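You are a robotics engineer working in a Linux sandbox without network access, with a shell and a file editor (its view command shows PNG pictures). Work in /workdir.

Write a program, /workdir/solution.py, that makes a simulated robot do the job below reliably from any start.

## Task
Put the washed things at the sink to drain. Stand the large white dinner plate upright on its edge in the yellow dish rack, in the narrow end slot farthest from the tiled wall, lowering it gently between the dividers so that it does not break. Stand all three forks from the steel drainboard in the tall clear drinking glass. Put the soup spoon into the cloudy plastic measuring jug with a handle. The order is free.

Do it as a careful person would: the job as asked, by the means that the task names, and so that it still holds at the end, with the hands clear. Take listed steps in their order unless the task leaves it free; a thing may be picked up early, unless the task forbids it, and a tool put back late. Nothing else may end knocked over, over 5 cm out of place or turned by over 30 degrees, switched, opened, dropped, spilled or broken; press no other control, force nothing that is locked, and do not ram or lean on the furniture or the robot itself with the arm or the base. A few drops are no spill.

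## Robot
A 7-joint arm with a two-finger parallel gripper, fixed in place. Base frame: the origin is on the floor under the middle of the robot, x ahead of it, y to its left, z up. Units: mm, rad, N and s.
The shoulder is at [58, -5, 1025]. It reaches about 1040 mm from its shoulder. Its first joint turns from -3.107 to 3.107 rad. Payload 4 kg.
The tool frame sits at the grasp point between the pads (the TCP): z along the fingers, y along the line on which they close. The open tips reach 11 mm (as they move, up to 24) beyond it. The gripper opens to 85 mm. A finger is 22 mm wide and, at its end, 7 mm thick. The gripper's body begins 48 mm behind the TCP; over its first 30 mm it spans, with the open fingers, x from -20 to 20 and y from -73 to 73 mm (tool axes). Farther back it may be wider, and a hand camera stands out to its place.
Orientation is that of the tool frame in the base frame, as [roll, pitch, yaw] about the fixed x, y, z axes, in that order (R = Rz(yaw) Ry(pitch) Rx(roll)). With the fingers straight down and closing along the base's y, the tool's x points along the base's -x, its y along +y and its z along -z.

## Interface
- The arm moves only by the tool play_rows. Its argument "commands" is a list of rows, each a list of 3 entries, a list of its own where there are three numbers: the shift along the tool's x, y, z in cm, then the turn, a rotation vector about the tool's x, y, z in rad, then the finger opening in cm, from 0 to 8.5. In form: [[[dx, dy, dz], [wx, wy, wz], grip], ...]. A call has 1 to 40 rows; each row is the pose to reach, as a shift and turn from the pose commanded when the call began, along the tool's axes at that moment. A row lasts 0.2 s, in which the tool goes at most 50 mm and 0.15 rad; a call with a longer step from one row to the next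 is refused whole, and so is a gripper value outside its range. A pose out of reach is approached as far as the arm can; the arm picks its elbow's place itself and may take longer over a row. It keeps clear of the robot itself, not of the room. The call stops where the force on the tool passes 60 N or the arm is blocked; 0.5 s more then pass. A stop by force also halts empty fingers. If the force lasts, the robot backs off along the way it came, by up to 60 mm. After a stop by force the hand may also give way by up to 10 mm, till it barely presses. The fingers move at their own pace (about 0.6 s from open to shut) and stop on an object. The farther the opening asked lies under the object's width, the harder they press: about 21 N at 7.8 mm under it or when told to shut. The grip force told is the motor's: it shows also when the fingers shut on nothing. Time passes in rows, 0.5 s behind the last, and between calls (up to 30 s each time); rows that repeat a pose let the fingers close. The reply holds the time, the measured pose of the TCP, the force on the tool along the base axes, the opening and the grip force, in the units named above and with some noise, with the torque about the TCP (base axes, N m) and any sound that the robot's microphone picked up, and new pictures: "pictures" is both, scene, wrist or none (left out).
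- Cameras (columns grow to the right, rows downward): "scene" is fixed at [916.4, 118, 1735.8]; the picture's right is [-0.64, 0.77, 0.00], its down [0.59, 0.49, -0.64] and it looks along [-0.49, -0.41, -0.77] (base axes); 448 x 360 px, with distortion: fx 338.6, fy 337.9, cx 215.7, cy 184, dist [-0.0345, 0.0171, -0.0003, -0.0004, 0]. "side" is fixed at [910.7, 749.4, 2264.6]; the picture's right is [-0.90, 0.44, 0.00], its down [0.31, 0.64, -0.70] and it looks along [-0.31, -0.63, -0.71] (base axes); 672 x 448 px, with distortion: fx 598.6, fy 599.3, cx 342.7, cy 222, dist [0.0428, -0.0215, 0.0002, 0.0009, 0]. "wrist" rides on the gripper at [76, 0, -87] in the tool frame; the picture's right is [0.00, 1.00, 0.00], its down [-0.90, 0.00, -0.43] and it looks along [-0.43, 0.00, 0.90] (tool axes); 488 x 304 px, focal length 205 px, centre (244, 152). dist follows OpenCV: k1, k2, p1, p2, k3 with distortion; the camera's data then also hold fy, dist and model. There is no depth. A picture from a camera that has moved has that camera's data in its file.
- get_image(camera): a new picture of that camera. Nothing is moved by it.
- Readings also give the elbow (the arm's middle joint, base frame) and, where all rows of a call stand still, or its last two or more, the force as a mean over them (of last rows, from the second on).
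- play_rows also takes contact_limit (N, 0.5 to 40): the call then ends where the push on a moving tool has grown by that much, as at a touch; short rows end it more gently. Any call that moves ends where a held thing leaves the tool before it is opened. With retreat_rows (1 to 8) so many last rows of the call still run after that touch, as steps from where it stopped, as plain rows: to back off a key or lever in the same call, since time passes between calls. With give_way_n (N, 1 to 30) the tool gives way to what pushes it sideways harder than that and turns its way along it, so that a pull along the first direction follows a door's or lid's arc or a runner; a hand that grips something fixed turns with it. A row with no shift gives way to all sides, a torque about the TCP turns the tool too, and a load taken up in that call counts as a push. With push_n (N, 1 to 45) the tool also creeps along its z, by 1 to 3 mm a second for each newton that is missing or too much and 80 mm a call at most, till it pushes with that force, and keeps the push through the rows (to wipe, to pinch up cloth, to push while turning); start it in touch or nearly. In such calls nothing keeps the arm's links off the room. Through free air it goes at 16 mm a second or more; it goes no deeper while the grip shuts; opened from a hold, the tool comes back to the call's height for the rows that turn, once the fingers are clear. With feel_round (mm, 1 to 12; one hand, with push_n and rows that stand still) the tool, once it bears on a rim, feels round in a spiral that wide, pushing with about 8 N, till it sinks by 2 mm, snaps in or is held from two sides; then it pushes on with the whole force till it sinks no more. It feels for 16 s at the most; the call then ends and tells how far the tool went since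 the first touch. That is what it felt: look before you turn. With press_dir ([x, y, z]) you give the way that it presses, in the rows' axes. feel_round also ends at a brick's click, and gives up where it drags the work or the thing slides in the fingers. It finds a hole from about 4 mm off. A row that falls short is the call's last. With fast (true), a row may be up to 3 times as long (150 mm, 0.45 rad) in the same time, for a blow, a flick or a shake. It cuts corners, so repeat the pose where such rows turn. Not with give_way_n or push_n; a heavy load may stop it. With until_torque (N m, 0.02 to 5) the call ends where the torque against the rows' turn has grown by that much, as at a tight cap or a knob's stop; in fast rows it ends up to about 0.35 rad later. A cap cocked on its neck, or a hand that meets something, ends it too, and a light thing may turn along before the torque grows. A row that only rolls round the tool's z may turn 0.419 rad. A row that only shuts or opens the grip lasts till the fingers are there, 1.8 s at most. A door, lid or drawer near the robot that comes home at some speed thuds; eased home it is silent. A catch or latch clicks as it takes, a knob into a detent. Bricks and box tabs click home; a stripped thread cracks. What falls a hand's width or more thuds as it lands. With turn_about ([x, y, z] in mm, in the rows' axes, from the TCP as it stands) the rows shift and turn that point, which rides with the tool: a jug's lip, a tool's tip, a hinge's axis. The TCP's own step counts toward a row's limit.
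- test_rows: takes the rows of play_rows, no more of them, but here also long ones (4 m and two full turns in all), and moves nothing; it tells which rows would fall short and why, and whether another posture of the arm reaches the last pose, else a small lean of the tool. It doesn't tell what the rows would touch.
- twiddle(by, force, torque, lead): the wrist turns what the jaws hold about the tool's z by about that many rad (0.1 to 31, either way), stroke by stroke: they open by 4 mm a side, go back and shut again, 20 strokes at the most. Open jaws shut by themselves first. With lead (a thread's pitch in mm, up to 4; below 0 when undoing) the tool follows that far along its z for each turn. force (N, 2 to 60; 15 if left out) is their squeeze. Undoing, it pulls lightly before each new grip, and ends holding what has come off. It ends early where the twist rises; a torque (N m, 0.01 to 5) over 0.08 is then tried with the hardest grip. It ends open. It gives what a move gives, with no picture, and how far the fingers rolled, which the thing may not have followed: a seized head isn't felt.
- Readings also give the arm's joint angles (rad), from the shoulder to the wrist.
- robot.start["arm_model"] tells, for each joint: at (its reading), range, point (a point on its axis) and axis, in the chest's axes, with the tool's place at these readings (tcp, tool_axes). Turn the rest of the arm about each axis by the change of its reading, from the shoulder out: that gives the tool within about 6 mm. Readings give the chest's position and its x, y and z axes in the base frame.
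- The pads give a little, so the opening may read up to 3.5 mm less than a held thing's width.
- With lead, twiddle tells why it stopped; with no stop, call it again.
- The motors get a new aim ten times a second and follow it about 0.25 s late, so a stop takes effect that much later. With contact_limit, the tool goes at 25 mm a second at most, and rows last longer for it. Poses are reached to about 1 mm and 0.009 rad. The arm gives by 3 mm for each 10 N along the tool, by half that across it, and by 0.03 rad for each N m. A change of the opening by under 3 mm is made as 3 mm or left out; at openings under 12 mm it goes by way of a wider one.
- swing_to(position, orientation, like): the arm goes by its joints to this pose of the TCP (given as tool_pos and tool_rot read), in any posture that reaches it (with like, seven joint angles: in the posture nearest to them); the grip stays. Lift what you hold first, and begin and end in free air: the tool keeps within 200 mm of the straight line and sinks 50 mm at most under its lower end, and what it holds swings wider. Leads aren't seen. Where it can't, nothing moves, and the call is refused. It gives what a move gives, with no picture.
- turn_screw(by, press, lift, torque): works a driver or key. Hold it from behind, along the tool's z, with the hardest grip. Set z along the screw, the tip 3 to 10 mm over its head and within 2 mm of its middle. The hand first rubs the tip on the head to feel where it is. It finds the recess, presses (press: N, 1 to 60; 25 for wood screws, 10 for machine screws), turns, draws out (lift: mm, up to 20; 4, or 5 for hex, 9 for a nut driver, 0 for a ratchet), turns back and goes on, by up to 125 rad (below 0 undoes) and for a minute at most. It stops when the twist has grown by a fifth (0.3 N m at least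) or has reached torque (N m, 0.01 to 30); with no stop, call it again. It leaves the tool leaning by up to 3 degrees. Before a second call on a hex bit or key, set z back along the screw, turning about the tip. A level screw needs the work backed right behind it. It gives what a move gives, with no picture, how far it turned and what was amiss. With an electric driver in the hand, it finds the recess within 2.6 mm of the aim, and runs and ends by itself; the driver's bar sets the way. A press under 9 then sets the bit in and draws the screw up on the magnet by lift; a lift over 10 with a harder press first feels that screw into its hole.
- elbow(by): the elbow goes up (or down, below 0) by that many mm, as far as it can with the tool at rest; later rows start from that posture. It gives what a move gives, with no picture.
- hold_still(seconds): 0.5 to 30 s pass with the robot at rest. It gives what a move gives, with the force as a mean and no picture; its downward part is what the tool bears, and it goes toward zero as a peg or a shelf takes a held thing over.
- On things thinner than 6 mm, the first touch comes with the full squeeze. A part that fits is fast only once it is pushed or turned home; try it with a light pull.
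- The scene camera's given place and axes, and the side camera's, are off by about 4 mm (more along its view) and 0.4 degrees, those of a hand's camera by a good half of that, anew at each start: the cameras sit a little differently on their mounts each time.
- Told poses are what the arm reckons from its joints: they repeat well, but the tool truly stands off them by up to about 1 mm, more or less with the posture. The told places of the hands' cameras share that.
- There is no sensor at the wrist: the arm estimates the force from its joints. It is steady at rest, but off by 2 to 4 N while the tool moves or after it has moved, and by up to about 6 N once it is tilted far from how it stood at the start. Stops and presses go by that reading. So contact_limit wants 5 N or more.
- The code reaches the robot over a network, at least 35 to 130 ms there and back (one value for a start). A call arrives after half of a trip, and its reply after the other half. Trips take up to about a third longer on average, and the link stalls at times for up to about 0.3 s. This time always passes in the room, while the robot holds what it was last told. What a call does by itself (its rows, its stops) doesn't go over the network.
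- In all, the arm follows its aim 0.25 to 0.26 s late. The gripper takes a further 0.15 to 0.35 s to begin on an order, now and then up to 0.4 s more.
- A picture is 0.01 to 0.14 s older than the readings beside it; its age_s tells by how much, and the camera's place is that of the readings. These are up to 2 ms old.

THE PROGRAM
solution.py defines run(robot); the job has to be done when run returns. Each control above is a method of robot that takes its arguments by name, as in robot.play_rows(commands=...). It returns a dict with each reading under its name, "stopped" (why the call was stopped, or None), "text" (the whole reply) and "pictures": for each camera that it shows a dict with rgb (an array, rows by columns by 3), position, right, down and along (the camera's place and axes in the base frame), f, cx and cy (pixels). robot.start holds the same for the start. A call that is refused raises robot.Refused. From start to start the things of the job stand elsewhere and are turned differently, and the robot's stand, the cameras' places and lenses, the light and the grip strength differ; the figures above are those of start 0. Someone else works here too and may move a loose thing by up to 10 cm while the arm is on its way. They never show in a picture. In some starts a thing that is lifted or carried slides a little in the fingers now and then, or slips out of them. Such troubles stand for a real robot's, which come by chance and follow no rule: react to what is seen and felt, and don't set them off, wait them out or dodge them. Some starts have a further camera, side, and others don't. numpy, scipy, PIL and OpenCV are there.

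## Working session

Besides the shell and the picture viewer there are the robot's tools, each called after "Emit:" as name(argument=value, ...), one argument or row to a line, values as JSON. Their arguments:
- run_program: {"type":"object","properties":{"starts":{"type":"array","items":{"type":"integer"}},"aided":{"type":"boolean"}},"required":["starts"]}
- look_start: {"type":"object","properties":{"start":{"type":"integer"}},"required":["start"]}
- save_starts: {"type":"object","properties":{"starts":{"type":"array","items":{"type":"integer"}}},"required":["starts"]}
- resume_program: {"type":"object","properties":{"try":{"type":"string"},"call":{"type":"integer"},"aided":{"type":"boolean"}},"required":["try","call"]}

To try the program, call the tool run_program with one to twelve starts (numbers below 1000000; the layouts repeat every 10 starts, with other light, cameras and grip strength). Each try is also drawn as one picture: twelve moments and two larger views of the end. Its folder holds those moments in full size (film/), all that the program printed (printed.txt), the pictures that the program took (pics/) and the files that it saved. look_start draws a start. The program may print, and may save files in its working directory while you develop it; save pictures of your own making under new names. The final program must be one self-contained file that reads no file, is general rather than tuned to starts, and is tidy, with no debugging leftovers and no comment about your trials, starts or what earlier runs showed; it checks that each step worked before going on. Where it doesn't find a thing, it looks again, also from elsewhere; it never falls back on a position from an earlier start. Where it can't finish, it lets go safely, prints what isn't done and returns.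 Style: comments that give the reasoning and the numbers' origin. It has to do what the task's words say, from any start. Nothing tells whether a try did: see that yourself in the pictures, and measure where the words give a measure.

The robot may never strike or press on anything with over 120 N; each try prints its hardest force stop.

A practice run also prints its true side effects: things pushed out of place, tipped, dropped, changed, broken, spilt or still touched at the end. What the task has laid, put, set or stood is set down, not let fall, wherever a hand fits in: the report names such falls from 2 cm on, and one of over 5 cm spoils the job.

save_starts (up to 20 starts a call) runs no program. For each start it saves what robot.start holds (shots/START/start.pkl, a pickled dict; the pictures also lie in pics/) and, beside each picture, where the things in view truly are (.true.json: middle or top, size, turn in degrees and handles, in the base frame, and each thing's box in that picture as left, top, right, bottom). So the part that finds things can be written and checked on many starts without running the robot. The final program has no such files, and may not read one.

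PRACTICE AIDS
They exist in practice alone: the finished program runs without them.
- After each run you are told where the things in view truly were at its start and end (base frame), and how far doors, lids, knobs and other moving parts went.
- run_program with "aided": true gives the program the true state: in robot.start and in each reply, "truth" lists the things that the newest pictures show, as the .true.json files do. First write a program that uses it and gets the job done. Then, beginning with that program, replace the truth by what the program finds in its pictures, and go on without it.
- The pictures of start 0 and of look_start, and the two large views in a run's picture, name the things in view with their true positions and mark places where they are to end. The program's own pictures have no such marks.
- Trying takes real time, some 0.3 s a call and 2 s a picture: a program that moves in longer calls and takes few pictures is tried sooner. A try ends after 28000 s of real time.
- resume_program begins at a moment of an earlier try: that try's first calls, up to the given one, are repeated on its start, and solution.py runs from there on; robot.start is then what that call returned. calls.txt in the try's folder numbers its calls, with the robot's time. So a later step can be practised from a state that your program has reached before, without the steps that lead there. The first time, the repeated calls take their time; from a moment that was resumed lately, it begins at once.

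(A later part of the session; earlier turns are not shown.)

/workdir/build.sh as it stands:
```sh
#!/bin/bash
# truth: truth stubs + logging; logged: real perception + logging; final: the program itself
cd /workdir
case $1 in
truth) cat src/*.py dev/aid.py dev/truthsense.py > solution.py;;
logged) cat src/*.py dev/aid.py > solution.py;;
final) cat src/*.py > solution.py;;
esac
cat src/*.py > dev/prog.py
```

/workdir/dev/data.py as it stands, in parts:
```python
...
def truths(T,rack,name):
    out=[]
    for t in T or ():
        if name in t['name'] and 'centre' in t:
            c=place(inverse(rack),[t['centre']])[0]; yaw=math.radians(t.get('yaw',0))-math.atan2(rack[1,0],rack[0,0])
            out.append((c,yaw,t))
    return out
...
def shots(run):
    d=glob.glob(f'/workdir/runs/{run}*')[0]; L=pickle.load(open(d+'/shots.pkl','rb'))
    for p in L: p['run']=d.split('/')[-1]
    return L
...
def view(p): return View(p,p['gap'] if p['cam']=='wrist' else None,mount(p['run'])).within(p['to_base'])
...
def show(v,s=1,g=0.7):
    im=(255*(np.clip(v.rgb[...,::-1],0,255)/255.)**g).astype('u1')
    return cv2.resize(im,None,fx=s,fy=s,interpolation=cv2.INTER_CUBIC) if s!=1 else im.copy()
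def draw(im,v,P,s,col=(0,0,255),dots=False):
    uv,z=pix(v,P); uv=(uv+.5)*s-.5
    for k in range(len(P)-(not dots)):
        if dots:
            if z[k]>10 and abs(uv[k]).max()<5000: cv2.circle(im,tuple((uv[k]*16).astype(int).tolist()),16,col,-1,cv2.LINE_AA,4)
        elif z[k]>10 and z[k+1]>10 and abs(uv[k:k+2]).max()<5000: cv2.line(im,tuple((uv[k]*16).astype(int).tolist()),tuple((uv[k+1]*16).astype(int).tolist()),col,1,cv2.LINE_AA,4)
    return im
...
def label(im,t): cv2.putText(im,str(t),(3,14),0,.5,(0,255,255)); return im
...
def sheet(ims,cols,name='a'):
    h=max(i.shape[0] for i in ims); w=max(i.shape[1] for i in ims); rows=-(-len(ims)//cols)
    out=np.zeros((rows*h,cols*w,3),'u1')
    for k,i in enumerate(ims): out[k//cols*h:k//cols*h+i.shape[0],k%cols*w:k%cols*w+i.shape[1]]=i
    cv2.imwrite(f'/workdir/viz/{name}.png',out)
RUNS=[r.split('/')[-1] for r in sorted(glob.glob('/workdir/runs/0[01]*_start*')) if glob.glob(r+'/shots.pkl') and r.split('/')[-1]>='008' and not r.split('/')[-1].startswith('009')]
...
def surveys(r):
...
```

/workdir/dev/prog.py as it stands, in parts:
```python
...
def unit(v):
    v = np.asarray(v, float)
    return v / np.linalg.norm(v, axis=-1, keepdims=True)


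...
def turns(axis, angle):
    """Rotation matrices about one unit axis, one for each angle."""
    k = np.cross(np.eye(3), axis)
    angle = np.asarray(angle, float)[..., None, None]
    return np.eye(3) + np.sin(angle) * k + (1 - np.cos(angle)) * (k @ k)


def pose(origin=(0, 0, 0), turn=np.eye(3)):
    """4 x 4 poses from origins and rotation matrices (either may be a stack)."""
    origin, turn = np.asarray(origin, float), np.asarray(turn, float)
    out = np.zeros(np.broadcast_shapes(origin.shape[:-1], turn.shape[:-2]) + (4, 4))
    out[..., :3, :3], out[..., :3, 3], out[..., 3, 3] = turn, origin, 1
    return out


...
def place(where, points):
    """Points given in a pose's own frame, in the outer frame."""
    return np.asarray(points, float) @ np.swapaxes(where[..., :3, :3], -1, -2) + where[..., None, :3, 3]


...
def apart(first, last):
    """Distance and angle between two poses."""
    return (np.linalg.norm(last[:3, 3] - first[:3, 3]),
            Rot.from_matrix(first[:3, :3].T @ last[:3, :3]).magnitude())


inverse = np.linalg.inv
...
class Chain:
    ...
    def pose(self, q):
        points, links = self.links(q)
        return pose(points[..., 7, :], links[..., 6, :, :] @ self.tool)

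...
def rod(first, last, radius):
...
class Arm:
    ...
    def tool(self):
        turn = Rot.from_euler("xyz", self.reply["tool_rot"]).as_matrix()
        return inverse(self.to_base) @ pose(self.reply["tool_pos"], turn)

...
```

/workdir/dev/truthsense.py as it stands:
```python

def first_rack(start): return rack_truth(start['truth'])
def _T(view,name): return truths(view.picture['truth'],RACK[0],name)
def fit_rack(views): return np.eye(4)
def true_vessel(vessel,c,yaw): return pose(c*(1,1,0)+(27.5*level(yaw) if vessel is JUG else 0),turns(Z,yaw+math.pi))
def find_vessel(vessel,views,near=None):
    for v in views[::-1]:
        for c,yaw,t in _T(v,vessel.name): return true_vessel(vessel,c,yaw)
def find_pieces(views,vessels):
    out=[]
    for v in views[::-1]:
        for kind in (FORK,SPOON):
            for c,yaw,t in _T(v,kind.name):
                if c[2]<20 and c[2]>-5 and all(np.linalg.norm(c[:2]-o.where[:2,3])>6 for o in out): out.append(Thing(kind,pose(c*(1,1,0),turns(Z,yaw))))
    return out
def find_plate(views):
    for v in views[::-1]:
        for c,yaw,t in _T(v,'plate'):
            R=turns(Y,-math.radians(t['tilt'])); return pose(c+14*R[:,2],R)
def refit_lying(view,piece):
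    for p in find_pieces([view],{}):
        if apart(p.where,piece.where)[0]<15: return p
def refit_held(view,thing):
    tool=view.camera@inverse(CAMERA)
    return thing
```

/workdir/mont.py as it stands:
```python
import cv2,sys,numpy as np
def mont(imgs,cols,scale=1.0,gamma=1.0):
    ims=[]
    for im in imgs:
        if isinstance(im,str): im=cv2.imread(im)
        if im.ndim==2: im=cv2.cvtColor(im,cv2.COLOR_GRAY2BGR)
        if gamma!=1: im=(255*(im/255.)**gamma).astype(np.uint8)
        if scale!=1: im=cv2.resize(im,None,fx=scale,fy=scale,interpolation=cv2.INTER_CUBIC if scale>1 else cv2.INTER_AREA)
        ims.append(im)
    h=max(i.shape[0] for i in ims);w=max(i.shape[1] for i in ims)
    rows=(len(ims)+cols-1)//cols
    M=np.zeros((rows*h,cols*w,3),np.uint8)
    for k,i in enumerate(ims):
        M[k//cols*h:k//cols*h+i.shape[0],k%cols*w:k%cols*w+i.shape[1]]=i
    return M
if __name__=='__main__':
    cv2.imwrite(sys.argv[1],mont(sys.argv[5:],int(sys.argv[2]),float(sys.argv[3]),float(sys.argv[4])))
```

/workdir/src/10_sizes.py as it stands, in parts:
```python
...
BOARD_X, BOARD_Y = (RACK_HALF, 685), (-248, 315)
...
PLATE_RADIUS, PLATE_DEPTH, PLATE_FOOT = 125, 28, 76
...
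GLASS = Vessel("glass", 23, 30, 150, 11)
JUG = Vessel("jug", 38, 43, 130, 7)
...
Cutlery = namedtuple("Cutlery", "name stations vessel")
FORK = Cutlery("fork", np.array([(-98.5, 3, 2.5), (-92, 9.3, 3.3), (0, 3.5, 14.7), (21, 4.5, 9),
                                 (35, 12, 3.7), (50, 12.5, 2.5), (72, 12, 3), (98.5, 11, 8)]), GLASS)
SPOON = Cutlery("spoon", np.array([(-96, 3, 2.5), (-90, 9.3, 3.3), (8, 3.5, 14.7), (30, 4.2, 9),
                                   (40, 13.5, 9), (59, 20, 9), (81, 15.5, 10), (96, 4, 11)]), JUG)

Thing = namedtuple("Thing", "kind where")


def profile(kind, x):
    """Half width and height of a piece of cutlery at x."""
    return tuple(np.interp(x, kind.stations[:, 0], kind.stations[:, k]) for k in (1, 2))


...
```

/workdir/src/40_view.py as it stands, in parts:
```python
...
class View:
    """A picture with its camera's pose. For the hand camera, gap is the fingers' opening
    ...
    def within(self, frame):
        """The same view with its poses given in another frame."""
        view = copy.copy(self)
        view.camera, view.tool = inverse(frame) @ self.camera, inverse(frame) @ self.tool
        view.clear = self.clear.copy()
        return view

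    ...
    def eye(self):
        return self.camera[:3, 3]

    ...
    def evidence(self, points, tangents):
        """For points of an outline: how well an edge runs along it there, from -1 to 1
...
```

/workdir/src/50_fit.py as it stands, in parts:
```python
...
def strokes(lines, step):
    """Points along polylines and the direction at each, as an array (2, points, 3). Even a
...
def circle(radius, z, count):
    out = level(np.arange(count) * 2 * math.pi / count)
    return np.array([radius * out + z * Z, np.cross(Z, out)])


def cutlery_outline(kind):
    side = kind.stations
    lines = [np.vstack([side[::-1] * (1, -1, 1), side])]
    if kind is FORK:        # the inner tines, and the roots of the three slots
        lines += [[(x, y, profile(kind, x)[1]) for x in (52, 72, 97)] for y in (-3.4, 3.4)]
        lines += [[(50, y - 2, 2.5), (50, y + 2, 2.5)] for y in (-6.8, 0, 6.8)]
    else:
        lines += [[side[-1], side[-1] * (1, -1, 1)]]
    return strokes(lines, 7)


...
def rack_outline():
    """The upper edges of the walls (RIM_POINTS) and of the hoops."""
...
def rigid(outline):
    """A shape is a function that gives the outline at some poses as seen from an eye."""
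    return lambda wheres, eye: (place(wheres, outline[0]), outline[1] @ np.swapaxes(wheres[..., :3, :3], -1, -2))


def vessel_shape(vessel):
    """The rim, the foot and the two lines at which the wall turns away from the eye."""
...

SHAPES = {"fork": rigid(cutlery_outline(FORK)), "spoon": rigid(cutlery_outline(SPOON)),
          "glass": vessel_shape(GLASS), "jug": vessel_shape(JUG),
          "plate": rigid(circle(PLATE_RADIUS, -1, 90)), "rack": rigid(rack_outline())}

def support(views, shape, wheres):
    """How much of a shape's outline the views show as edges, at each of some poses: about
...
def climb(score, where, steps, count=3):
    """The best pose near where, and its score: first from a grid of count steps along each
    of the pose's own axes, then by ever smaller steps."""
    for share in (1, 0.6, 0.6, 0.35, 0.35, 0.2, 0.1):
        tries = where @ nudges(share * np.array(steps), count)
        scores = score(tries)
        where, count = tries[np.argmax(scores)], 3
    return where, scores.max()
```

```bash
cd /workdir
python - <<'EOF'
p='src/10_sizes.py'; s=open(p).read()
s=s.replace('''
Thing = namedtuple("Thing", "kind where")
''','''# A piece that has slipped out may land face down. It then rests on its neck and its
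# tip, with the handle 2 degrees up.
CUTLERY = [FORK, SPOON] + [
    Cutlery("upturned " + name, stations @ [(1, 0, -0.035), (0, 1, 0), (0, 0, -1)] + 17 * Z, vessel)
    for name, stations, vessel in (FORK, SPOON)]

Thing = namedtuple("Thing", "kind where")
''')
open(p,'w').write(s)
p='src/50_fit.py'; s=open(p).read()
s=s.replace('''    if kind is FORK:        # the inner''','''    if "fork" in kind.name:     # the inner''')
s=s.replace("[[(50, y - 2, 2.5), (50, y + 2, 2.5)] for y in (-6.8, 0, 6.8)]","[[(50, y + side, profile(kind, 50)[1]) for side in (-2, 2)] for y in (-6.8, 0, 6.8)]")
s=s.replace('''SHAPES = {"fork": rigid(cutlery_outline(FORK)), "spoon": rigid(cutlery_outline(SPOON)),
          "glass": vessel_shape(GLASS), "jug": vessel_shape(JUG),
          "plate": rigid(circle(PLATE_RADIUS, -1, 90)), "rack": rigid(rack_outline())}''','''SHAPES = {"glass": vessel_shape(GLASS), "jug": vessel_shape(JUG),
          "plate": rigid(circle(PLATE_RADIUS, -1, 90)), "rack": rigid(rack_outline()),
          **{kind.name: rigid(cutlery_outline(kind)) for kind in CUTLERY}}''')
s=s.replace('''    return where, scores.max()
''','''    return where, scores.max()


def fit(views, thing, steps, count=3):
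    """A thing at its best fitting pose nearby, and the support for that."""
    where, score = climb(lambda wheres: support(views, SHAPES[thing.kind.name], wheres), thing.where, steps, count)
    return Thing(thing.kind, where), score
''')
open(p,'w').write(s)
p='src/60_find.py'; s=open(p).read()
s+='''def grid(xs, ys, step, z=0):
    x, y = np.meshgrid(np.arange(*xs, step), np.arange(*ys, step))
    return np.stack([x, y, np.full(x.shape, z)], -1).astype(float)


def peaks(scores, apart, count):
    """The indices of the highest local maxima."""
    found = np.argwhere(scores == ndimage.maximum_filter(scores, apart))
    return [tuple(index) for index in found[np.argsort(-scores[tuple(found.T)])[:count]]]


def find_pieces(views):
    """The cutlery that lies on the board.

    The views' edges are pooled on a plan of the board and searched for handles at all
    headings. Each find is then tried as a whole fork and spoon, either way up."""
    plan = grid(BOARD_X, (BOARD_Y[0] - 20, BOARD_Y[1]), 2, 7)
    seen = 0.5 + sum(view.evidence(plan, X)[1] for view in views)
    pooled = [(sum(view.evidence(plan, way)[0] for view in views) / seen).astype(np.float32)
              for way in (X, unit(X + Y))]
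    points, tangents = strokes([[(-52, side * 9.3, 0), (45, side * 3.5, 0)] for side in (-1, 1)]
                               + [[(-52, -9.3, 0), (-58, 0, 0), (-52, 9.3, 0)]], 2)
    headings = np.radians(np.arange(0, 360, 4))
    scores = np.zeros((len(headings),) + seen.shape, np.float32)
    for score, heading in zip(scores, headings):
        x, y = (30 + np.round(points @ turns(Z, heading).T / 2).astype(int)).T[:2]
        doubled = 2 * (heading + np.arctan2(tangents[:, 1], tangents[:, 0]))
        for field, weights in zip(pooled, (np.cos(doubled), np.sin(doubled))):
            kernel = np.zeros((61, 61), np.float32)
            np.add.at(kernel, (y, x), weights)
            score += cv2.filter2D(field, -1, kernel, borderType=cv2.BORDER_CONSTANT)
    fits = []
    for k, row, column in peaks(scores, (15, 9, 9), 20):
        where = pose(plan[row, column] * (1, 1, 0), turns(Z, headings[k])) @ pose(40 * X)
        fits += [fit(views, Thing(kind, where), (4, 1.5, 0, 0, 0, 0.02), 7) for kind in CUTLERY]
    pieces = []
    for piece, score in sorted(fits, key=lambda found: -found[1]):
        spine = place(piece.where, np.linspace(-90, 90, 10)[:, None] * X)
        if all((rod(*place(other.where, [-95 * X, 95 * X]), 12)(spine) < 0).mean() < 0.35 for other, _ in pieces):
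            pieces.append((piece, score))
    return pieces, fits


'''
open(p,'w').write(s)
EOF
./build.sh truth
cat > t.py <<'EOF'
import sys,time; sys.path.insert(0,'dev')
from data import *
for r in RUNS:
    SS=surveys(r)
    for S5 in [SS[0]]+SS[1:][-1:]:
        V=[view(p) for p in S5]; t=time.time(); P,F=find_pieces(V); t=time.time()-t
        T=[(n,c,yaw,tt) for n in('fork','spoon') for p in S5 for c,yaw,tt in truths(p['truth'],p['to_base'],n) if c[2]<25]
        T=list({tuple(a[1].round(-1)):a for a in T}.values())
        line=f'{r} {len(T)} true {t:.0f}s:'; false=0
        for piece,s in P:
            n,c,yaw,tt=min(T,key=lambda a:np.linalg.norm(a[1][:2]-piece.where[:2,3])) if T else (0,np.zeros(3),0,0)
            d=inverse(pose(c*(1,1,0),turns(Z,yaw)))@piece.where; a=math.degrees(math.atan2(d[1,0],d[0,0]))
            if np.linalg.norm(d[:3,3])<20 and abs(a)<15:
                others=[f'{max([q for o,q in F if o.kind is k and apart(o.where,piece.where)[0]<15]+[0]):.2f}'[1:] for k in CUTLERY]
                line+=f'\n    {n}{"(UP)" if tt["tilt"]>90 else ""} as {piece.kind.name} {s:.2f} err {d[:2,3].round(1)} {a:.1f} {others}'
            elif not false: false=1; line+=f'\n    FALSE {piece.kind.name} {s:.2f} {piece.where[:2,3].round()}'
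        print(line,flush=True)
EOF
time python t.py
```

```text
008_start20 4 true 4s:
    spoon as spoon 0.83 err [-0.9  1.7] -0.1 ['.52', '.83', '.34', '.56']
    fork as fork 0.70 err [ 1.3 -2.3] -0.5 ['.70', '.58', '.46', '.41']
    fork as fork 0.69 err [ 0.7 -1.4] -0.7 ['.69', '.66', '.41', '.45']
    fork as fork 0.65 err [-0.3  0.1] 0.4 ['.65', '.64', '.41', '.43']
    FALSE spoon 0.32 [ 516. -247.]
008_start20 1 true 4s:
    fork as fork 0.69 err [-0.  -0.2] -0.4 ['.69', '.64', '.39', '.45']
    FALSE spoon 0.33 [ 512. -247.]
008_start21 4 true 4s:
    spoon as spoon 0.83 err [ 0.2 -0.6] 0.1 ['.48', '.83', '.33', '.56']
    fork as fork 0.68 err [ 1.3 -0.3] 0.3 ['.68', '.64', '.48', '.45']
    fork as spoon 0.63 err [-1.4 -0.1] 0.1 ['.63', '.63', '.40', '.42']
    fork as fork 0.59 err [0.3 0.8] -1.0 ['.59', '.54', '.39', '.38']
    FALSE spoon 0.28 [240. 127.]
008_start21 1 true 4s:
    FALSE fork 0.32 [238. 134.]
008_start22 4 true 4s:
    spoon as spoon 0.82 err [1.4 0.6] 0.0 ['.55', '.82', '.43', '.61']
    fork as fork 0.65 err [-1.2 -0.7] 0.2 ['.65', '.56', '.47', '.40']
    fork as spoon 0.59 err [-3.2 -1. ] 0.2 ['.56', '.59', '.40', '.41']
    fork as fork 0.59 err [ 1.4 -2.8] -0.5 ['.59', '.49', '.43', '.41']
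    FALSE spoon 0.26 [ 412. -241.]
008_start22 2 true 4s:
    spoon as spoon 0.81 err [1.8 0.4] 0.6 ['.48', '.81', '.36', '.56']
    fork as fork 0.66 err [ 2.5 -1.8] -0.1 ['.66', '.55', '.40', '.44']
    FALSE spoon 0.32 [ 598. -160.]
008_start23 4 true 4s:
    spoon as spoon 0.85 err [-0.7 -0.4] 0.6 ['.47', '.85', '.43', '.70']
    fork as fork 0.75 err [ 0.5 -1.3] 0.1 ['.75', '.68', '.43', '.38']
    fork as fork 0.75 err [ 0.7 -1.1] -0.2 ['.75', '.67', '.48', '.43']
    fork as fork 0.67 err [-2.3 -0.4] -0.4 ['.67', '.63', '.53', '.50']
    FALSE upturned spoon 0.31 [ 385. -246.]
008_start23 0 true 4s:
    FALSE upturned fork 0.29 [ 451. -242.]
008_start24 4 true 4s:
    spoon as spoon 0.81 err [-1.4 -0.1] -0.4 ['.43', '.81', '.39', '.65']
    fork as fork 0.73 err [-0.2 -0.6] -0.9 ['.73', '.71', '.53', '.46']
    fork as fork 0.68 err [2.2 1.6] 0.4 ['.68', '.63', '.48', '.45']
    fork as spoon 0.64 err [-3.9 -2.2] -0.9 ['.64', '.64', '.43', '.45']
    FALSE upturned spoon 0.43 [ 415. -240.]
008_start24 0 true 4s:
    FALSE upturned spoon 0.32 [ 531. -247.]
008_start25 4 true 4s:
    spoon as spoon 0.83 err [0.5 1. ] -0.2 ['.53', '.83', '.41', '.59']
    fork as spoon 0.73 err [-4.2 -0.7] -0.4 ['.71', '.73', '.49', '.53']
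    fork as fork 0.71 err [0.  0.5] 0.0 ['.71', '.68', '.48', '.46']
    fork as fork 0.70 err [-0.7  0.3] 0.0 ['.70', '.69', '.48', '.51']
    FALSE spoon 0.28 [236. 192.]
010_start26 4 true 4s:
    spoon as spoon 0.88 err [0.9 1.6] -0.1 ['.61', '.88', '.38', '.54']
    fork as fork 0.78 err [1.5 1.3] -0.1 ['.78', '.70', '.47', '.42']
    fork as fork 0.76 err [1.4 1.1] 0.1 ['.76', '.67', '.47', '.47']
    fork as fork 0.72 err [0.4 0.9] -0.3 ['.72', '.70', '.48', '.48']
010_start26 0 true 4s:
    FALSE fork 0.30 [239. 144.]
010_start27 4 true 4s:
    spoon as spoon 0.87 err [-1.6  0.6] -0.1 ['.50', '.87', '.33', '.55']
    fork as fork 0.75 err [0. 1.] 0.0 ['.75', '.64', '.43', '.37']
    fork as fork 0.69 err [-0.1  1.1] -0.5 ['.69', '.62', '.47', '.43']
    fork as fork 0.67 err [ 2.4 -0.9] -0.4 ['.67', '.60', '.42', '.42']
    FALSE upturned fork 0.26 [ 403. -247.]
010_start27 2 true 4s:
    fork as fork 0.73 err [0.3 1. ] 0.6 ['.73', '.67', '.41', '.37']
    fork as fork 0.68 err [ 2.3 -0.6] 0.3 ['.68', '.62', '.47', '.44']
    FALSE upturned spoon 0.32 [ 487. -250.]
010_start28 4 true 4s:
    spoon as spoon 0.82 err [-2.7  1.1] 0.1 ['.54', '.82', '.43', '.64']
    fork as fork 0.66 err [ 2.5 -0.6] -0.1 ['.66', '.57', '.45', '.39']
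    fork as spoon 0.60 err [-1.8  0.2] -0.1 ['.58', '.60', '.42', '.43']
    fork as spoon 0.59 err [-0.4 -1.5] -0.1 ['.57', '.59', '.36', '.42']
    FALSE spoon 0.26 [403. -36.]
010_start28 0 true 3s:
    FALSE upturned fork 0.31 [ 533. -240.]
010_start29 4 true 4s:
    spoon as spoon 0.83 err [-0.   2.5] 0.0 ['.54', '.83', '.36', '.54']
    fork as fork 0.71 err [1.7 3.1] 0.1 ['.71', '.68', '.45', '.42']
    fork as fork 0.59 err [1.8 0.3] 0.5 ['.59', '.56', '.35', '.40']
    fork as spoon 0.58 err [-3.1 -0.6] 0.4 ['.54', '.58', '.36', '.45']
    FALSE spoon 0.32 [616. 118.]
010_start29 2 true 4s:
    fork as fork 0.68 err [1.6 2.3] -0.3 ['.68', '.67', '.44', '.44']
    fork(UP) as upturned spoon 0.54 err [ 0.4 -0.1] -0.8 ['.25', '.00', '.51', '.54']
    FALSE spoon 0.34 [ 537. -246.]
010_start30 4 true 4s:
    spoon as spoon 0.83 err [-0.9  0.1] -0.5 ['.52', '.83', '.35', '.55']
    fork as fork 0.71 err [ 1.4 -0.8] -0.7 ['.71', '.59', '.48', '.41']
    fork as fork 0.70 err [ 1.9 -0.9] -0.4 ['.70', '.68', '.42', '.45']
    fork as spoon 0.66 err [-2.7  0. ] 0.2 ['.64', '.66', '.39', '.42']
    FALSE upturned fork 0.25 [ 400. -249.]
010_start30 1 true 4s:
    fork as fork 0.62 err [ 0.3 -2.6] 0.4 ['.62', '.58', '.37', '.41']
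    FALSE fork 0.31 [ 665. -169.]
010_start32 4 true 4s:
    spoon as spoon 0.88 err [-1.5 -1.8] 0.1 ['.54', '.88', '.35', '.54']
    fork as fork 0.72 err [2.1 1.7] 0.3 ['.72', '.62', '.48', '.41']
    fork as fork 0.68 err [-0.4  0.8] 0.3 ['.68', '.57', '.46', '.45']
    fork as fork 0.61 err [-2.5 -0.3] -0.0 ['.61', '.60', '.39', '.41']
    FALSE fork 0.31 [237. 118.]
010_start32 1 true 4s:
    fork as fork 0.65 err [ 0.8 -0.2] 0.1 ['.65', '.59', '.44', '.47']
    FALSE upturned spoon 0.32 [ 580. -250.]
010_start35 4 true 4s:
    spoon as spoon 0.83 err [-0.2  0.9] 0.2 ['.54', '.83', '.42', '.61']
    fork as spoon 0.71 err [-5.4 -1.4] -0.3 ['.70', '.71', '.47', '.51']
    fork as fork 0.70 err [-0.4  0.3] -0.2 ['.70', '.68', '.48', '.46']
    fork as fork 0.69 err [-1.3  0.1] -0.1 ['.69', '.69', '.48', '.52']
    FALSE spoon 0.26 [410. -10.]
010_start35 1 true 4s:
    fork as fork 0.55 err [ 0.2 -1.4] -0.0 ['.55', '.54', '.37', '.40']
    FALSE fork 0.30 [240. 112.]
real	1m49.860s
user	1m47.566s
sys	0m2.297s
```

```bash
cd /workdir && cat > t.py <<'EOF'
import sys,time; sys.path.insert(0,'dev')
from data import *
M=pickle.load(open('dev/mounts2.pkl','rb'))
for kind in (FORK,SPOON):
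    items=[]
    for r in RUNS:
        L=[p for p in shots(r) if p['tag'].endswith('take')][:12]+surveys(r)[0][1:]
        for p in L:
            v=View(p,p['gap']).within(p['to_base']); x=M[r]; v.camera=v.camera@pose(x[:3],Rot.from_rotvec(x[3:]/300).as_matrix()); v.rgb=None; v.picture=None
            for c,yaw,t in truths(p['truth'],p['to_base'],kind.name):
                if c[2]<12 and t['tilt']<5 and np.linalg.norm(v.eye-c)<(260 if p['tag']!='survey' else 420):
                    w=pose(c*(1,1,0),turns(Z,yaw))
                    if v.evidence(*SHAPES[kind.name](w,v.eye))[1].mean()>.6:
                        # absorb the lateral pose error
                        w=climb(lambda ws:support([v],SHAPES[kind.name],ws),w,(0,.5,0,0,0,.005))[0]; items.append(v.within(w))
    print(kind.name,len(items))
    def score(st):
        o=cutlery_outline(kind._replace(stations=st)); return np.mean([v.evidence(*o)[0].mean() for v in items])
    st=kind.stations.copy(); best=score(st); print(best)
    for step in (1,.5,.25):
        for rep in range(2):
            for i in range(len(st)):
                for j in range(3):
                    for sg in (1,-1):
                        t=st.copy(); t[i,j]+=sg*step*(.5 if j==1 else 1); s=score(t)
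                        if s>best+2e-4: st,best=t,s; break
    print(best); print(st.round(1).tolist(),flush=True)
EOF
time python t.py
```

```text
fork 165
0.6577317150412992
0.6855594925414281
[[-98.5, 3.0, 1.5], [-92.8, 9.3, 2.3], [1.0, 3.5, 14.7], [22.0, 4.0, 10.0], [37.0, 12.0, 3.2], [46.5, 12.8, 3.5], [68.8, 12.0, 2.0], [95.2, 11.0, 7.0]]
spoon 74
0.8065054552794642
0.8617014012687333
[[-96.2, 3.0, 1.5], [-89.0, 9.3, 3.3], [6.2, 3.2, 14.7], [28.8, 4.6, 9.5], [39.0, 14.0, 8.5], [58.0, 20.5, 8.5], [82.0, 16.2, 10.0], [97.0, 4.0, 11.0]]
real	0m21.722s
user	0m20.737s
sys	0m0.984s
```

```bash
cd /workdir && python - <<'EOF'
p='src/10_sizes.py'; s=open(p).read()
a=s.index('FORK = Cutlery('); b=s.index('# A piece that has slipped')
s=s[:a]+'''FORK = Cutlery("fork", np.array([(-98.5, 3, 2), (-92.5, 9.3, 2.7), (1, 3.5, 14.7), (22, 4.2, 9.5),
                                 (37, 12, 3.4), (50, 12.5, 2.8), (70, 12, 2.5), (98.5, 10.8, 7.5)]), GLASS)
SPOON = Cutlery("spoon", np.array([(-96, 3, 2), (-89, 9.3, 3.3), (6, 3.3, 14.7), (29, 4.5, 9.5),
                                   (39, 14, 8.5), (58, 20, 8.5), (82, 16, 10), (96.5, 4, 11)]), JUG)

'''+s[b:]
open(p,'w').write(s)
EOF
./build.sh truth
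cat > t.py <<'EOF'
import sys,time; sys.path.insert(0,'dev')
from data import *
rows=[]; rng=np.random.default_rng(0)
for r in RUNS:
    L=[p for p in shots(r) if p['tag'].endswith('take')][:21]
    for p in L:
        v=view(p); tool=v.tool
        # the aimed piece: the one nearest to the plane between the fingers
        cand=[(k,w) for k,w in p['pieces'] if abs(w[:3,0]@tool[:3,1])<.05 and abs((w[:3,3]-tool[:3,3])@w[:3,1])<25+(tool[2,3]>100)*70]
        if not cand: continue
        k,w=min(cand,key=lambda a:abs((a[1][:3,3]-tool[:3,3])@a[1][:3,1]))
        kind=FORK if k=='fork' else SPOON
        T=[(c,yaw,t) for c,yaw,t in truths(p['truth'],p['to_base'],k) if np.linalg.norm(c[:2]-w[:2,3])<6]
        if T and T[0][2]['tilt']>90: kind=CUTLERY[2]
        w0=w@pose(rng.normal(size=3)*(2,1.5,0),turns(Z,rng.normal()*.01))
        got,s=fit([v],Thing(kind,w0),(2,1,0,0,0,.01),11)
        seen=v.evidence(*SHAPES[k](w,v.eye))[1].mean()
        d=inverse(w)@got.where; lean=math.degrees(math.asin(tool[:3,2]@w[:3,0])); side=np.sign(tool[:3,0]@w[:3,0]); roll=math.degrees(math.asin(tool[2,1]))
        wrong=max(fit([v],Thing(kind,w@pose((dx,dy,0))),(2,1,0,0,0,.01),11)[1] for dx,dy in((40,0),(-40,0),(0,30),(0,-30)))
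        rows.append((bool(T),tool[2,3],lean,side,roll,seen,s,wrong,*d[:2,3],math.degrees(d[1,0])))
        if not T or s<.4 or abs(d[1,3])>2 or abs(d[0,3])>4: print(r,p['call'],kind.name,np.round(rows[-1],2))
R=np.array(rows); R=R[R[:,0]>0]
for name,k in(('high',R[:,1]>100),('mid',(R[:,1]<100)&(R[:,1]>33)),('low',R[:,1]<=33)):
    for n2,k2 in(('lean>25',(R[:,2]>25)&(R[:,3]>0)),('other',~((R[:,2]>25)&(R[:,3]>0)))):
        q=R[k&k2]; print(name,n2,len(q),'seen',np.percentile(q[:,5],[0,50]).round(2),'score',np.percentile(q[:,6],[0,5,50]).round(2),'wrong',np.percentile(q[:,7],[50,95,100]).round(2),'err',q[:,8:].mean(0).round(2),q[:,8:].std(0).round(2))
EOF
time python t.py
```

```text
008_start20 20 spoon [ 1.   25.7  42.19  1.    0.06  1.    0.81  0.22  0.99 -2.25 -0.18]
008_start20 105 fork [  0.    50.9  -17.96  -1.     0.18   1.    -0.04   0.13   5.31  -3.01  -1.3 ]
008_start20 145 fork [  1.   199.9   42.09   1.    -0.28   1.     0.62   0.37  -6.15   0.     0.02]
008_start21 67 spoon [ 0.   48.78 -0.06  1.    0.09  0.93  0.14  0.19 -2.   -4.89 -2.41]
008_start21 115 fork [  1.    51.1  -17.86   1.     0.33   0.91   0.64   0.24   4.24   0.38  -0.29]
008_start21 119 fork [  1.    26.44 -17.88   1.    -0.32   0.95   0.62   0.25   4.41   0.4   -0.33]
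008_start21 134 fork [  0.   200.1   42.15   1.    -0.1    1.     0.62   0.27  -6.12   0.61   0.48]
008_start21 136 fork [ 0.   49.3  42.15  1.   -0.11  1.    0.68  0.33 -7.56  0.07  0.22]
008_start21 140 fork [ 0.   25.2  42.14  1.   -0.12  1.    0.7   0.35 -7.21 -0.48 -0.01]
008_start21 182 fork [  1.   200.2   42.15   1.    -0.19   1.     0.57   0.25  -0.84   2.62  -3.66]
010_start29 45 fork [ 0.   51.06 28.09  1.    0.12  0.91  0.06  0.12 -5.72  2.63  0.52]
010_start29 112 fork [  1.   200.13  18.09  -1.   -17.92   1.     0.57   0.28   0.63  -2.22   0.2 ]
010_start29 137 fork [  1.   200.32  18.04  -1.   -17.8    1.     0.59   0.28   0.07  -2.17  -0.88]
010_start29 143 fork [  1.    29.48  18.1   -1.   -18.22   0.79   0.59   0.24   0.49  -2.03   0.1 ]
010_start30 131 fork [  1.   200.2  -18.09  -1.     0.08   1.     0.56   0.19   0.48  -2.13   0.07]
010_start30 133 fork [  0.    50.92 -18.07  -1.     0.09   0.99   0.1    0.14   6.35  -5.03  -3.26]
010_start30 201 fork [  1.   199.54   0.12   1.   -17.77   1.     0.66   0.28   3.62  -2.2    0.08]
010_start32 16 fork [ 0.   49.19 41.85  1.   -0.2   1.    0.03  0.13 -1.85 -6.6  -3.  ]
high lean>25 30 seen [1. 1.] score [0.57 0.59 0.64] wrong [0.3  0.34 0.37] err [-0.56 -0.03 -0.09] [1.54 0.98 0.78]
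high other 56 seen [0.58 1.  ] score [0.54 0.56 0.65] wrong [0.29 0.36 0.38] err [ 0.28 -0.29  0.03] [1.21 1.01 0.43]
mid lean>25 27 seen [0.84 1.  ] score [0.64 0.65 0.68] wrong [0.25 0.28 0.32] err [-0.23 -0.26  0.01] [1.06 0.63 0.34]
mid other 49 seen [0.5  0.85] score [0.56 0.58 0.65] wrong [0.25 0.29 0.3 ] err [ 0.43 -0.19 -0.03] [1.11 0.57 0.35]
low lean>25 27 seen [0.78 1.  ] score [0.63 0.65 0.69] wrong [0.25 0.27 0.29] err [-0.26 -0.31 -0.01] [1.04 0.65 0.33]
low other 49 seen [0.5  0.87] score [0.55 0.57 0.65] wrong [0.25 0.28 0.28] err [ 0.62 -0.27 -0.07] [1.13 0.65 0.32]
real	0m43.999s
user	0m43.085s
sys	0m2.494s
```

```bash
cd /workdir && cat > t.py <<'EOF'
import sys,time; sys.path.insert(0,'dev')
from data import *
rows=[]; rng=np.random.default_rng(0)
def held_fit(v,thing):
    v=v.within(v.tool)
    # turn about the grip
    pivot=pose((0,0,14),thing.where[:3,:3]); own=inverse(pivot)@thing.where
    sc=lambda ws:support([v],SHAPES[thing.kind.name],ws@own)
    w,s=climb(sc,pivot,(1.5,0,2,0,.025,0),15)
    w,s=climb(sc,w,(1,.6,1,0,.012,.008),5)
    return w@own,s
for r in RUNS:
    L=[p for p in shots(r) if p['held'] and p['held'][0]!='plate']
    for p in L:
        v=view(p); tool=v.tool; k,w=p['held']; kind=FORK if k=='fork' else SPOON
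        T=[place(inverse(tool),[c])[0] for c,yaw,t in truths(p['truth'],p['to_base'],k)]
        mid=place(w,[7.4*Z])[0]
        c=min(T,key=lambda c:np.linalg.norm(c-mid)) if T else mid*np.nan
        t=time.time(); got,s=held_fit(v,Thing(kind,w)); t=time.time()-t
        e=(place(got,[7.4*Z])[0]-c)@w[:3,:3]; e0=(mid-c)@w[:3,:3]
        tip=(place(got,[98*X])[0]-place(w,[98*X])[0])@w[:3,:3]
        lean=math.degrees(math.asin(w[2,0])); seen=v.within(tool).evidence(*SHAPES[k](w,0))[1].mean()
        rows.append((lean,seen,s,*e,*e0,*tip))
        if 'check_seat' in p['tag'] and (np.abs(e).max()>2.5 or np.abs(e0).max()>2.5 or s<.45 or np.abs(tip).max()>5): print(r,p['call'],p['tag'],k,round(lean),round(seen,2),round(s,2),'err',e.round(1),'nominal err',e0.round(1),'tip moved',tip.round(1))
R=np.array(rows); print(len(R),t,np.nanpercentile(R,[0,5,50,95,100],0).round(2))
EOF
time python t.py
```

```text
008_start20 23 check_seat spoon 42 0.88 0.62 err [-3.6 -1.5  0.9] nominal err [ 0.3 -0.3 -0.4] tip moved [-4.1 -3.1 18.1]
008_start20 81 check_seat fork 14 0.5 0.62 err [ 0.5  0.5 -0.5] nominal err [0.1 0.9 1.8] tip moved [ 0.1 -1.4 -5.7]
008_start20 87 stow/check_seat fork 14 0.47 0.52 err [2.2 2.7 2. ] nominal err [4.9 2.3 5. ] tip moved [-3.3  0.2 -8.9]
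008_start21 99 stow/check_seat spoon 14 0.63 0.59 err [ 2.8  0.3 -2.6] nominal err [3.2 0.8 7.3] tip moved [ -2.9  -1.1 -25.6]
008_start22 29 stow/check_seat fork 42 0.93 0.57 err [-0.1 -0.1 -0.5] nominal err [ 1.4  0.3 11. ] tip moved [ -3.  -1. -23.]
008_start22 64 stow/check_seat fork 14 0.48 0.46 err [ 4.3 -0.6 -5.2] nominal err [ 0.6 -0.6  0.9] tip moved [  2.4   0.5 -16.6]
008_start23 25 check_seat fork 42 0.93 0.58 err [ 1.7  0.6 -0. ] nominal err [-0.2  0.3  0.2] tip moved [ 1.3  0.8 -5.6]
008_start23 73 check_seat spoon 14 0.63 0.7 err [ 1.1  0.  -3.8] nominal err [-0.7 -0.2  0.7] tip moved [  1.2   0.6 -10.3]
008_start23 79 stow/check_seat spoon 14 0.63 0.57 err [ 1.8 -0.7 -3.6] nominal err [-0.2 -0.9  0.8] tip moved [  1.3   0.5 -10.4]
008_start23 120 check_seat fork 14 0.5 0.5 err [-7.8  0.7 15. ] nominal err [-0.6  1.3  0.1] tip moved [-7.9 -1.5 36.3]
008_start23 128 stow/check_seat fork 14 0.5 0.43 err [-4.  -0.8 13.4] nominal err [-0.7  1.   0.4] tip moved [-3.5 -4.  29.3]
008_start23 170 check_seat fork 28 0.7 0.6 err [-1.7  0.   2.1] nominal err [-1.6 -0.4  0.5] tip moved [0.1 1.1 5.5]
008_start24 139 check_seat fork 42 0.94 0.66 err [-1.8 -0.3  0. ] nominal err [ 0.6 -0.3 -0.5] tip moved [-2.1 -0.3  9.5]
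008_start25 23 check_seat fork 28 0.69 0.65 err [-2.  -0.3  2.1] nominal err [-0.1  0.   0.3] tip moved [-1.6 -0.9  7.9]
008_start25 53 check_seat spoon 14 0.62 0.71 err [ 0.6 -0.4 -2.3] nominal err [-0.3 -0.1  0.4] tip moved [ 0.5 -0.7 -6.7]
010_start26 83 check_seat fork 7 0.49 0.65 err [ 0.5 -0.3 -3.6] nominal err [-1.4  0.1  0.2] tip moved [ 1.5 -1.1 -8.2]
010_start26 90 stow/check_seat fork 7 0.49 0.42 err [ 0.3  0.3 -9.8] nominal err [-0.9  0.6 -0. ] tip moved [  0.1  -0.8 -18.5]
010_start28 62 stow/check_seat fork 14 0.45 0.51 err [-0.  -0.5  0.5] nominal err [ 4.7 -0.6  5. ] tip moved [-5.2  0.7 -9.2]
010_start28 109 stow/check_seat spoon 42 0.78 0.65 err [ 0.6 -0.6 -0.4] nominal err [ 5.2 -0.5  0.1] tip moved [-5.   0.  -4.3]
010_start28 181 check_seat fork 42 0.91 0.64 err [-3.8  0.5 -0.9] nominal err [-0.9  0.7 -0.6] tip moved [-2.6 -0.5  7.9]
010_start28 188 stow/check_seat fork 42 0.9 0.6 err [-1.4 -1.  -0.3] nominal err [ 1.4 -0.7  3. ] tip moved [-2.6 -1.  -0.8]
010_start29 91 check_seat fork 42 0.92 0.57 err [ 2.   0.  -0.3] nominal err [ 0.3 -1.1 -0.2] tip moved [ 1.2  3.2 -5.4]
010_start30 82 check_seat fork 7 0.42 0.6 err [  4.2   0.2 -14.1] nominal err [ 0.1  0.  -0.1] tip moved [  0.8   0.5 -32.9]
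010_start30 89 stow/check_seat fork 7 0.42 0.49 err [  3.2  -1.8 -11.4] nominal err [-1.  -1.8  1.3] tip moved [  1.4   0.5 -29.8]
010_start30 179 check_seat fork 21 0.64 0.66 err [-1.9 -1.3  3.4] nominal err [-0.8 -1.1  0. ] tip moved [-0.8 -0.3  8.9]
010_start30 185 stow/check_seat fork 21 0.64 0.58 err [-3.4 -2.1  5. ] nominal err [-0.8 -1.9  0.9] tip moved [-2.2 -0.6 12.7]
010_start32 48 stow/check_seat fork 42 0.93 0.54 err [-0.5 -0.7 -1.1] nominal err [ 1.1 -1.3  9.1] tip moved [ -3.2   1.7 -21.3]
010_start32 82 stow/check_seat fork 7 0.45 0.44 err [-8.1  0.3 -0.4] nominal err [0.2 0.4 0.7] tip moved [-8.1 -0.3  3.1]
010_start35 29 stow/check_seat spoon 42 0.89 0.67 err [-1.5  0.  -1.9] nominal err [-0.3 -0.1  2.8] tip moved [-1.2  0.7 -4.9]
010_start35 53 check_seat fork 28 0.73 0.65 err [-1.7 -0.1  1.7] nominal err [ 0.2  0.2 -0. ] tip moved [-1.7 -0.4  6.2]
010_start35 59 stow/check_seat fork 28 0.73 0.51 err [-1.1 -0.  -1. ] nominal err [1.5 0.7 7.9] tip moved [ -3.6  -1.5 -17.2]
010_start35 185 stow/check_seat fork 42 0.91 0.5 err [ 0.  -0.1 -0.9] nominal err [-0.7 -0.2  8.4] tip moved [ -1.1   0.1 -21.9]
238 0.14115691184997559 [[  7.     0.42   0.32 -10.43  -2.63 -14.06  -2.22  -2.44  -4.02  -9.86  -4.21 -32.86]
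 [  7.     0.45   0.43  -3.38  -1.48  -3.8   -1.47  -1.49  -0.87  -5.85  -1.73 -21.97]
 [ 42.     0.81   0.56  -0.09  -0.05  -0.32   0.04  -0.1    0.64  -0.14  -0.05  -0.98]
 [ 42.     0.93   0.7    2.21   1.23   3.26   4.68   1.44   8.42   1.46   1.71  12.74]
 [ 42.     0.94   0.75   4.31   3.    15.42   7.7    2.69  10.98   2.42   3.23  36.3 ]]
real	0m40.213s
user	0m38.871s
sys	0m2.904s
```

```bash
cd /workdir
cat > t.py <<'EOF'
import sys,time; sys.path.insert(0,'dev')
from data import *
D=[]
for r in RUNS:
    L=[p for p in shots(r) if p['held'] and p['held'][0]!='plate']
    for p in L:
        k,w=p['held']; lean=math.degrees(math.asin(w[2,0]))
        if lean<27 or not ('check_seat' in p['tag'] or 'peer' in p['tag']): continue
        v=view(p); tool=v.tool
        T=[(place(inverse(tool),[c])[0],t,yaw) for c,yaw,t in truths(p['truth'],p['to_base'],k)]
        mid=place(w,[7.4*Z])[0]
        if not T: continue
        c,t,yaw=min(T,key=lambda c:np.linalg.norm(c[0]-mid))
        # true pitch relative to nominal, from the tilt of the piece's z axis
        angs=np.radians(np.arange(-15,15,.1)); zs=(tool[:3,:3]@w[:3,:3]@turns(Y,angs))[:,:,2]
        tilts=np.degrees(np.arccos(zs[:,2])); 
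        good=abs(np.gradient(tilts).mean())>.07
        pit=angs[np.argmin(abs(tilts-t['tilt']))] if good else math.atan2(-((c-mid)@w[:3,2]),60)*.7
        tw=pose(c,w[:3,:3]@turns(Y,pit))@pose(-7.4*Z)
        D.append((r,p['call'],p['tag'],k,lean,v.within(tool),w,tw,good))
def held_fit(v,k,where,lam,nm):
    pivot=pose((0,0,14),where[:3,:3]); own=inverse(pivot)@where
    sc=lambda ws:support([v],SHAPES[k],ws@own)-lam*((ws[...,:3,3]-pivot[:3,3])**2).sum(-1)
    w,s=climb(sc,pivot,(1.2,0,1.5,0,.02,0),17)
    w,s=climb(sc,w,(.8,.5,.8,0,.008,.006),5)
    if nm:
        P=lambda x:w@pose(x[:3],Rot.from_rotvec([0,x[3]/100,x[4]/100]).as_matrix())
        res=optimize.minimize(lambda x:-sc(P(x)),np.zeros(5),method='Nelder-Mead',options=dict(initial_simplex=np.vstack([np.zeros(5),np.eye(5)]),xatol=.05,fatol=1e-4)); w,s=P(res.x),-res.fun
    return w@own,s
for lam,nm in ((0,0),(0,1),(.001,0),(.001,1),(.003,0),(.003,1),(.008,0)):
    E=[]
    for r,call,tag,k,lean,v,w,tw,good in D:
        got,s=held_fit(v,k,w,lam,nm)
        tip=lambda a:place(inverse(tw)@a,[98*X])[0]-98*X
        E.append((lean,good,s,*tip(got),*tip(w)))
    E=np.array(E); g=E[:,1]>0; sl=np.linalg.norm(E[:,6:],axis=1)>8
    print(lam,nm,*[f'{n} n{m.sum()} z mean {E[m,5].mean():.1f} sd {E[m,5].std():.1f} max {abs(E[m,5]).max():.1f} x max {abs(E[m,3]).max():.1f} |' for n,m in(('42',g&~sl&(E[:,0]>40)),('28',g&~sl&(E[:,0]<40)),('slid',g&sl))],'min score',E[:,2].min().round(2),flush=True)
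print(E[g&sl].round(1)); print(E[g&~sl,6:].std(0))
EOF
time python t.py
```

```text
0 0 42 n30 z mean 1.7 sd 2.8 max 7.1 x max 2.2 | 28 n8 z mean 1.0 sd 3.5 max 8.0 x max 0.9 | slid n5 z mean 2.1 sd 0.8 max 3.4 x max 0.9 | min score 0.42
0 1 42 n30 z mean 1.6 sd 2.8 max 7.1 x max 2.2 | 28 n8 z mean 0.9 sd 3.5 max 8.0 x max 0.9 | slid n5 z mean 2.1 sd 0.8 max 3.4 x max 0.9 | min score 0.42
0.001 0 42 n30 z mean 1.2 sd 2.0 max 6.4 x max 1.7 | 28 n8 z mean -0.0 sd 2.4 max 4.5 x max 0.9 | slid n5 z mean 1.2 sd 0.8 max 2.4 x max 0.6 | min score 0.42
0.001 1 42 n30 z mean 1.2 sd 2.0 max 6.4 x max 1.7 | 28 n8 z mean -0.0 sd 2.4 max 4.7 x max 0.8 | slid n5 z mean 1.2 sd 0.8 max 2.3 x max 0.6 | min score 0.42
0.003 0 42 n30 z mean 1.1 sd 1.9 max 6.1 x max 1.7 | 28 n8 z mean 0.4 sd 2.3 max 3.9 x max 0.8 | slid n5 z mean 1.2 sd 0.5 max 1.8 x max 0.6 | min score 0.41
0.003 1 42 n30 z mean 1.1 sd 1.9 max 6.2 x max 1.6 | 28 n8 z mean 0.4 sd 2.3 max 3.9 x max 0.8 | slid n5 z mean 1.2 sd 0.5 max 1.8 x max 0.6 | min score 0.41
0.008 0 42 n30 z mean 1.0 sd 1.6 max 3.9 x max 1.6 | 28 n8 z mean 0.7 sd 2.1 max 3.6 x max 0.7 | slid n5 z mean 1.4 sd 0.5 max 2.2 x max 1.1 | min score 0.41
[[42.   1.   0.6  0.1 -0.3  0.9 -0.3  0.3 26. ]
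 [42.   1.   0.5 -0.3  0.3  1.6 -0.1 -1.3 23.4]
 [28.   1.   0.5  0.6 -1.   1.2  0.6  0.7 20.7]
 [42.   1.   0.5 -1.1 -1.2  2.2 -1.  -0.6 22. ]
 [42.   1.   0.5 -0.4 -0.1  1.2 -1.8 -0.2 22.4]]
[1.1884425  0.8257889  1.74139329]
real	1m55.567s
user	1m43.121s
sys	0m13.932s
```

```bash
cd /workdir && cat > t.py <<'EOF'
import sys,time; sys.path.insert(0,'dev')
from data import *
ims=[]
for r in ('010_start27','010_start28'):
  for p in [p for p in shots(r) if 'rack_plate' in p['tag']]:
    v=view(p); im=show(v,1,.8)
    w=v.tool@p['held'][1] if p['held'] else p['plate']
    draw(im,v,place(w,circle(125,-1,60)[0]),1,dots=True)
    ims.append(label(cv2.resize(im,None,fx=.8,fy=.8,interpolation=cv2.INTER_AREA),p['tag']+' '+str(p['call'])))
sheet(ims,4)
EOF
time python t.py
```

```text
real	0m2.255s
user	0m2.065s
sys	0m0.349s
```

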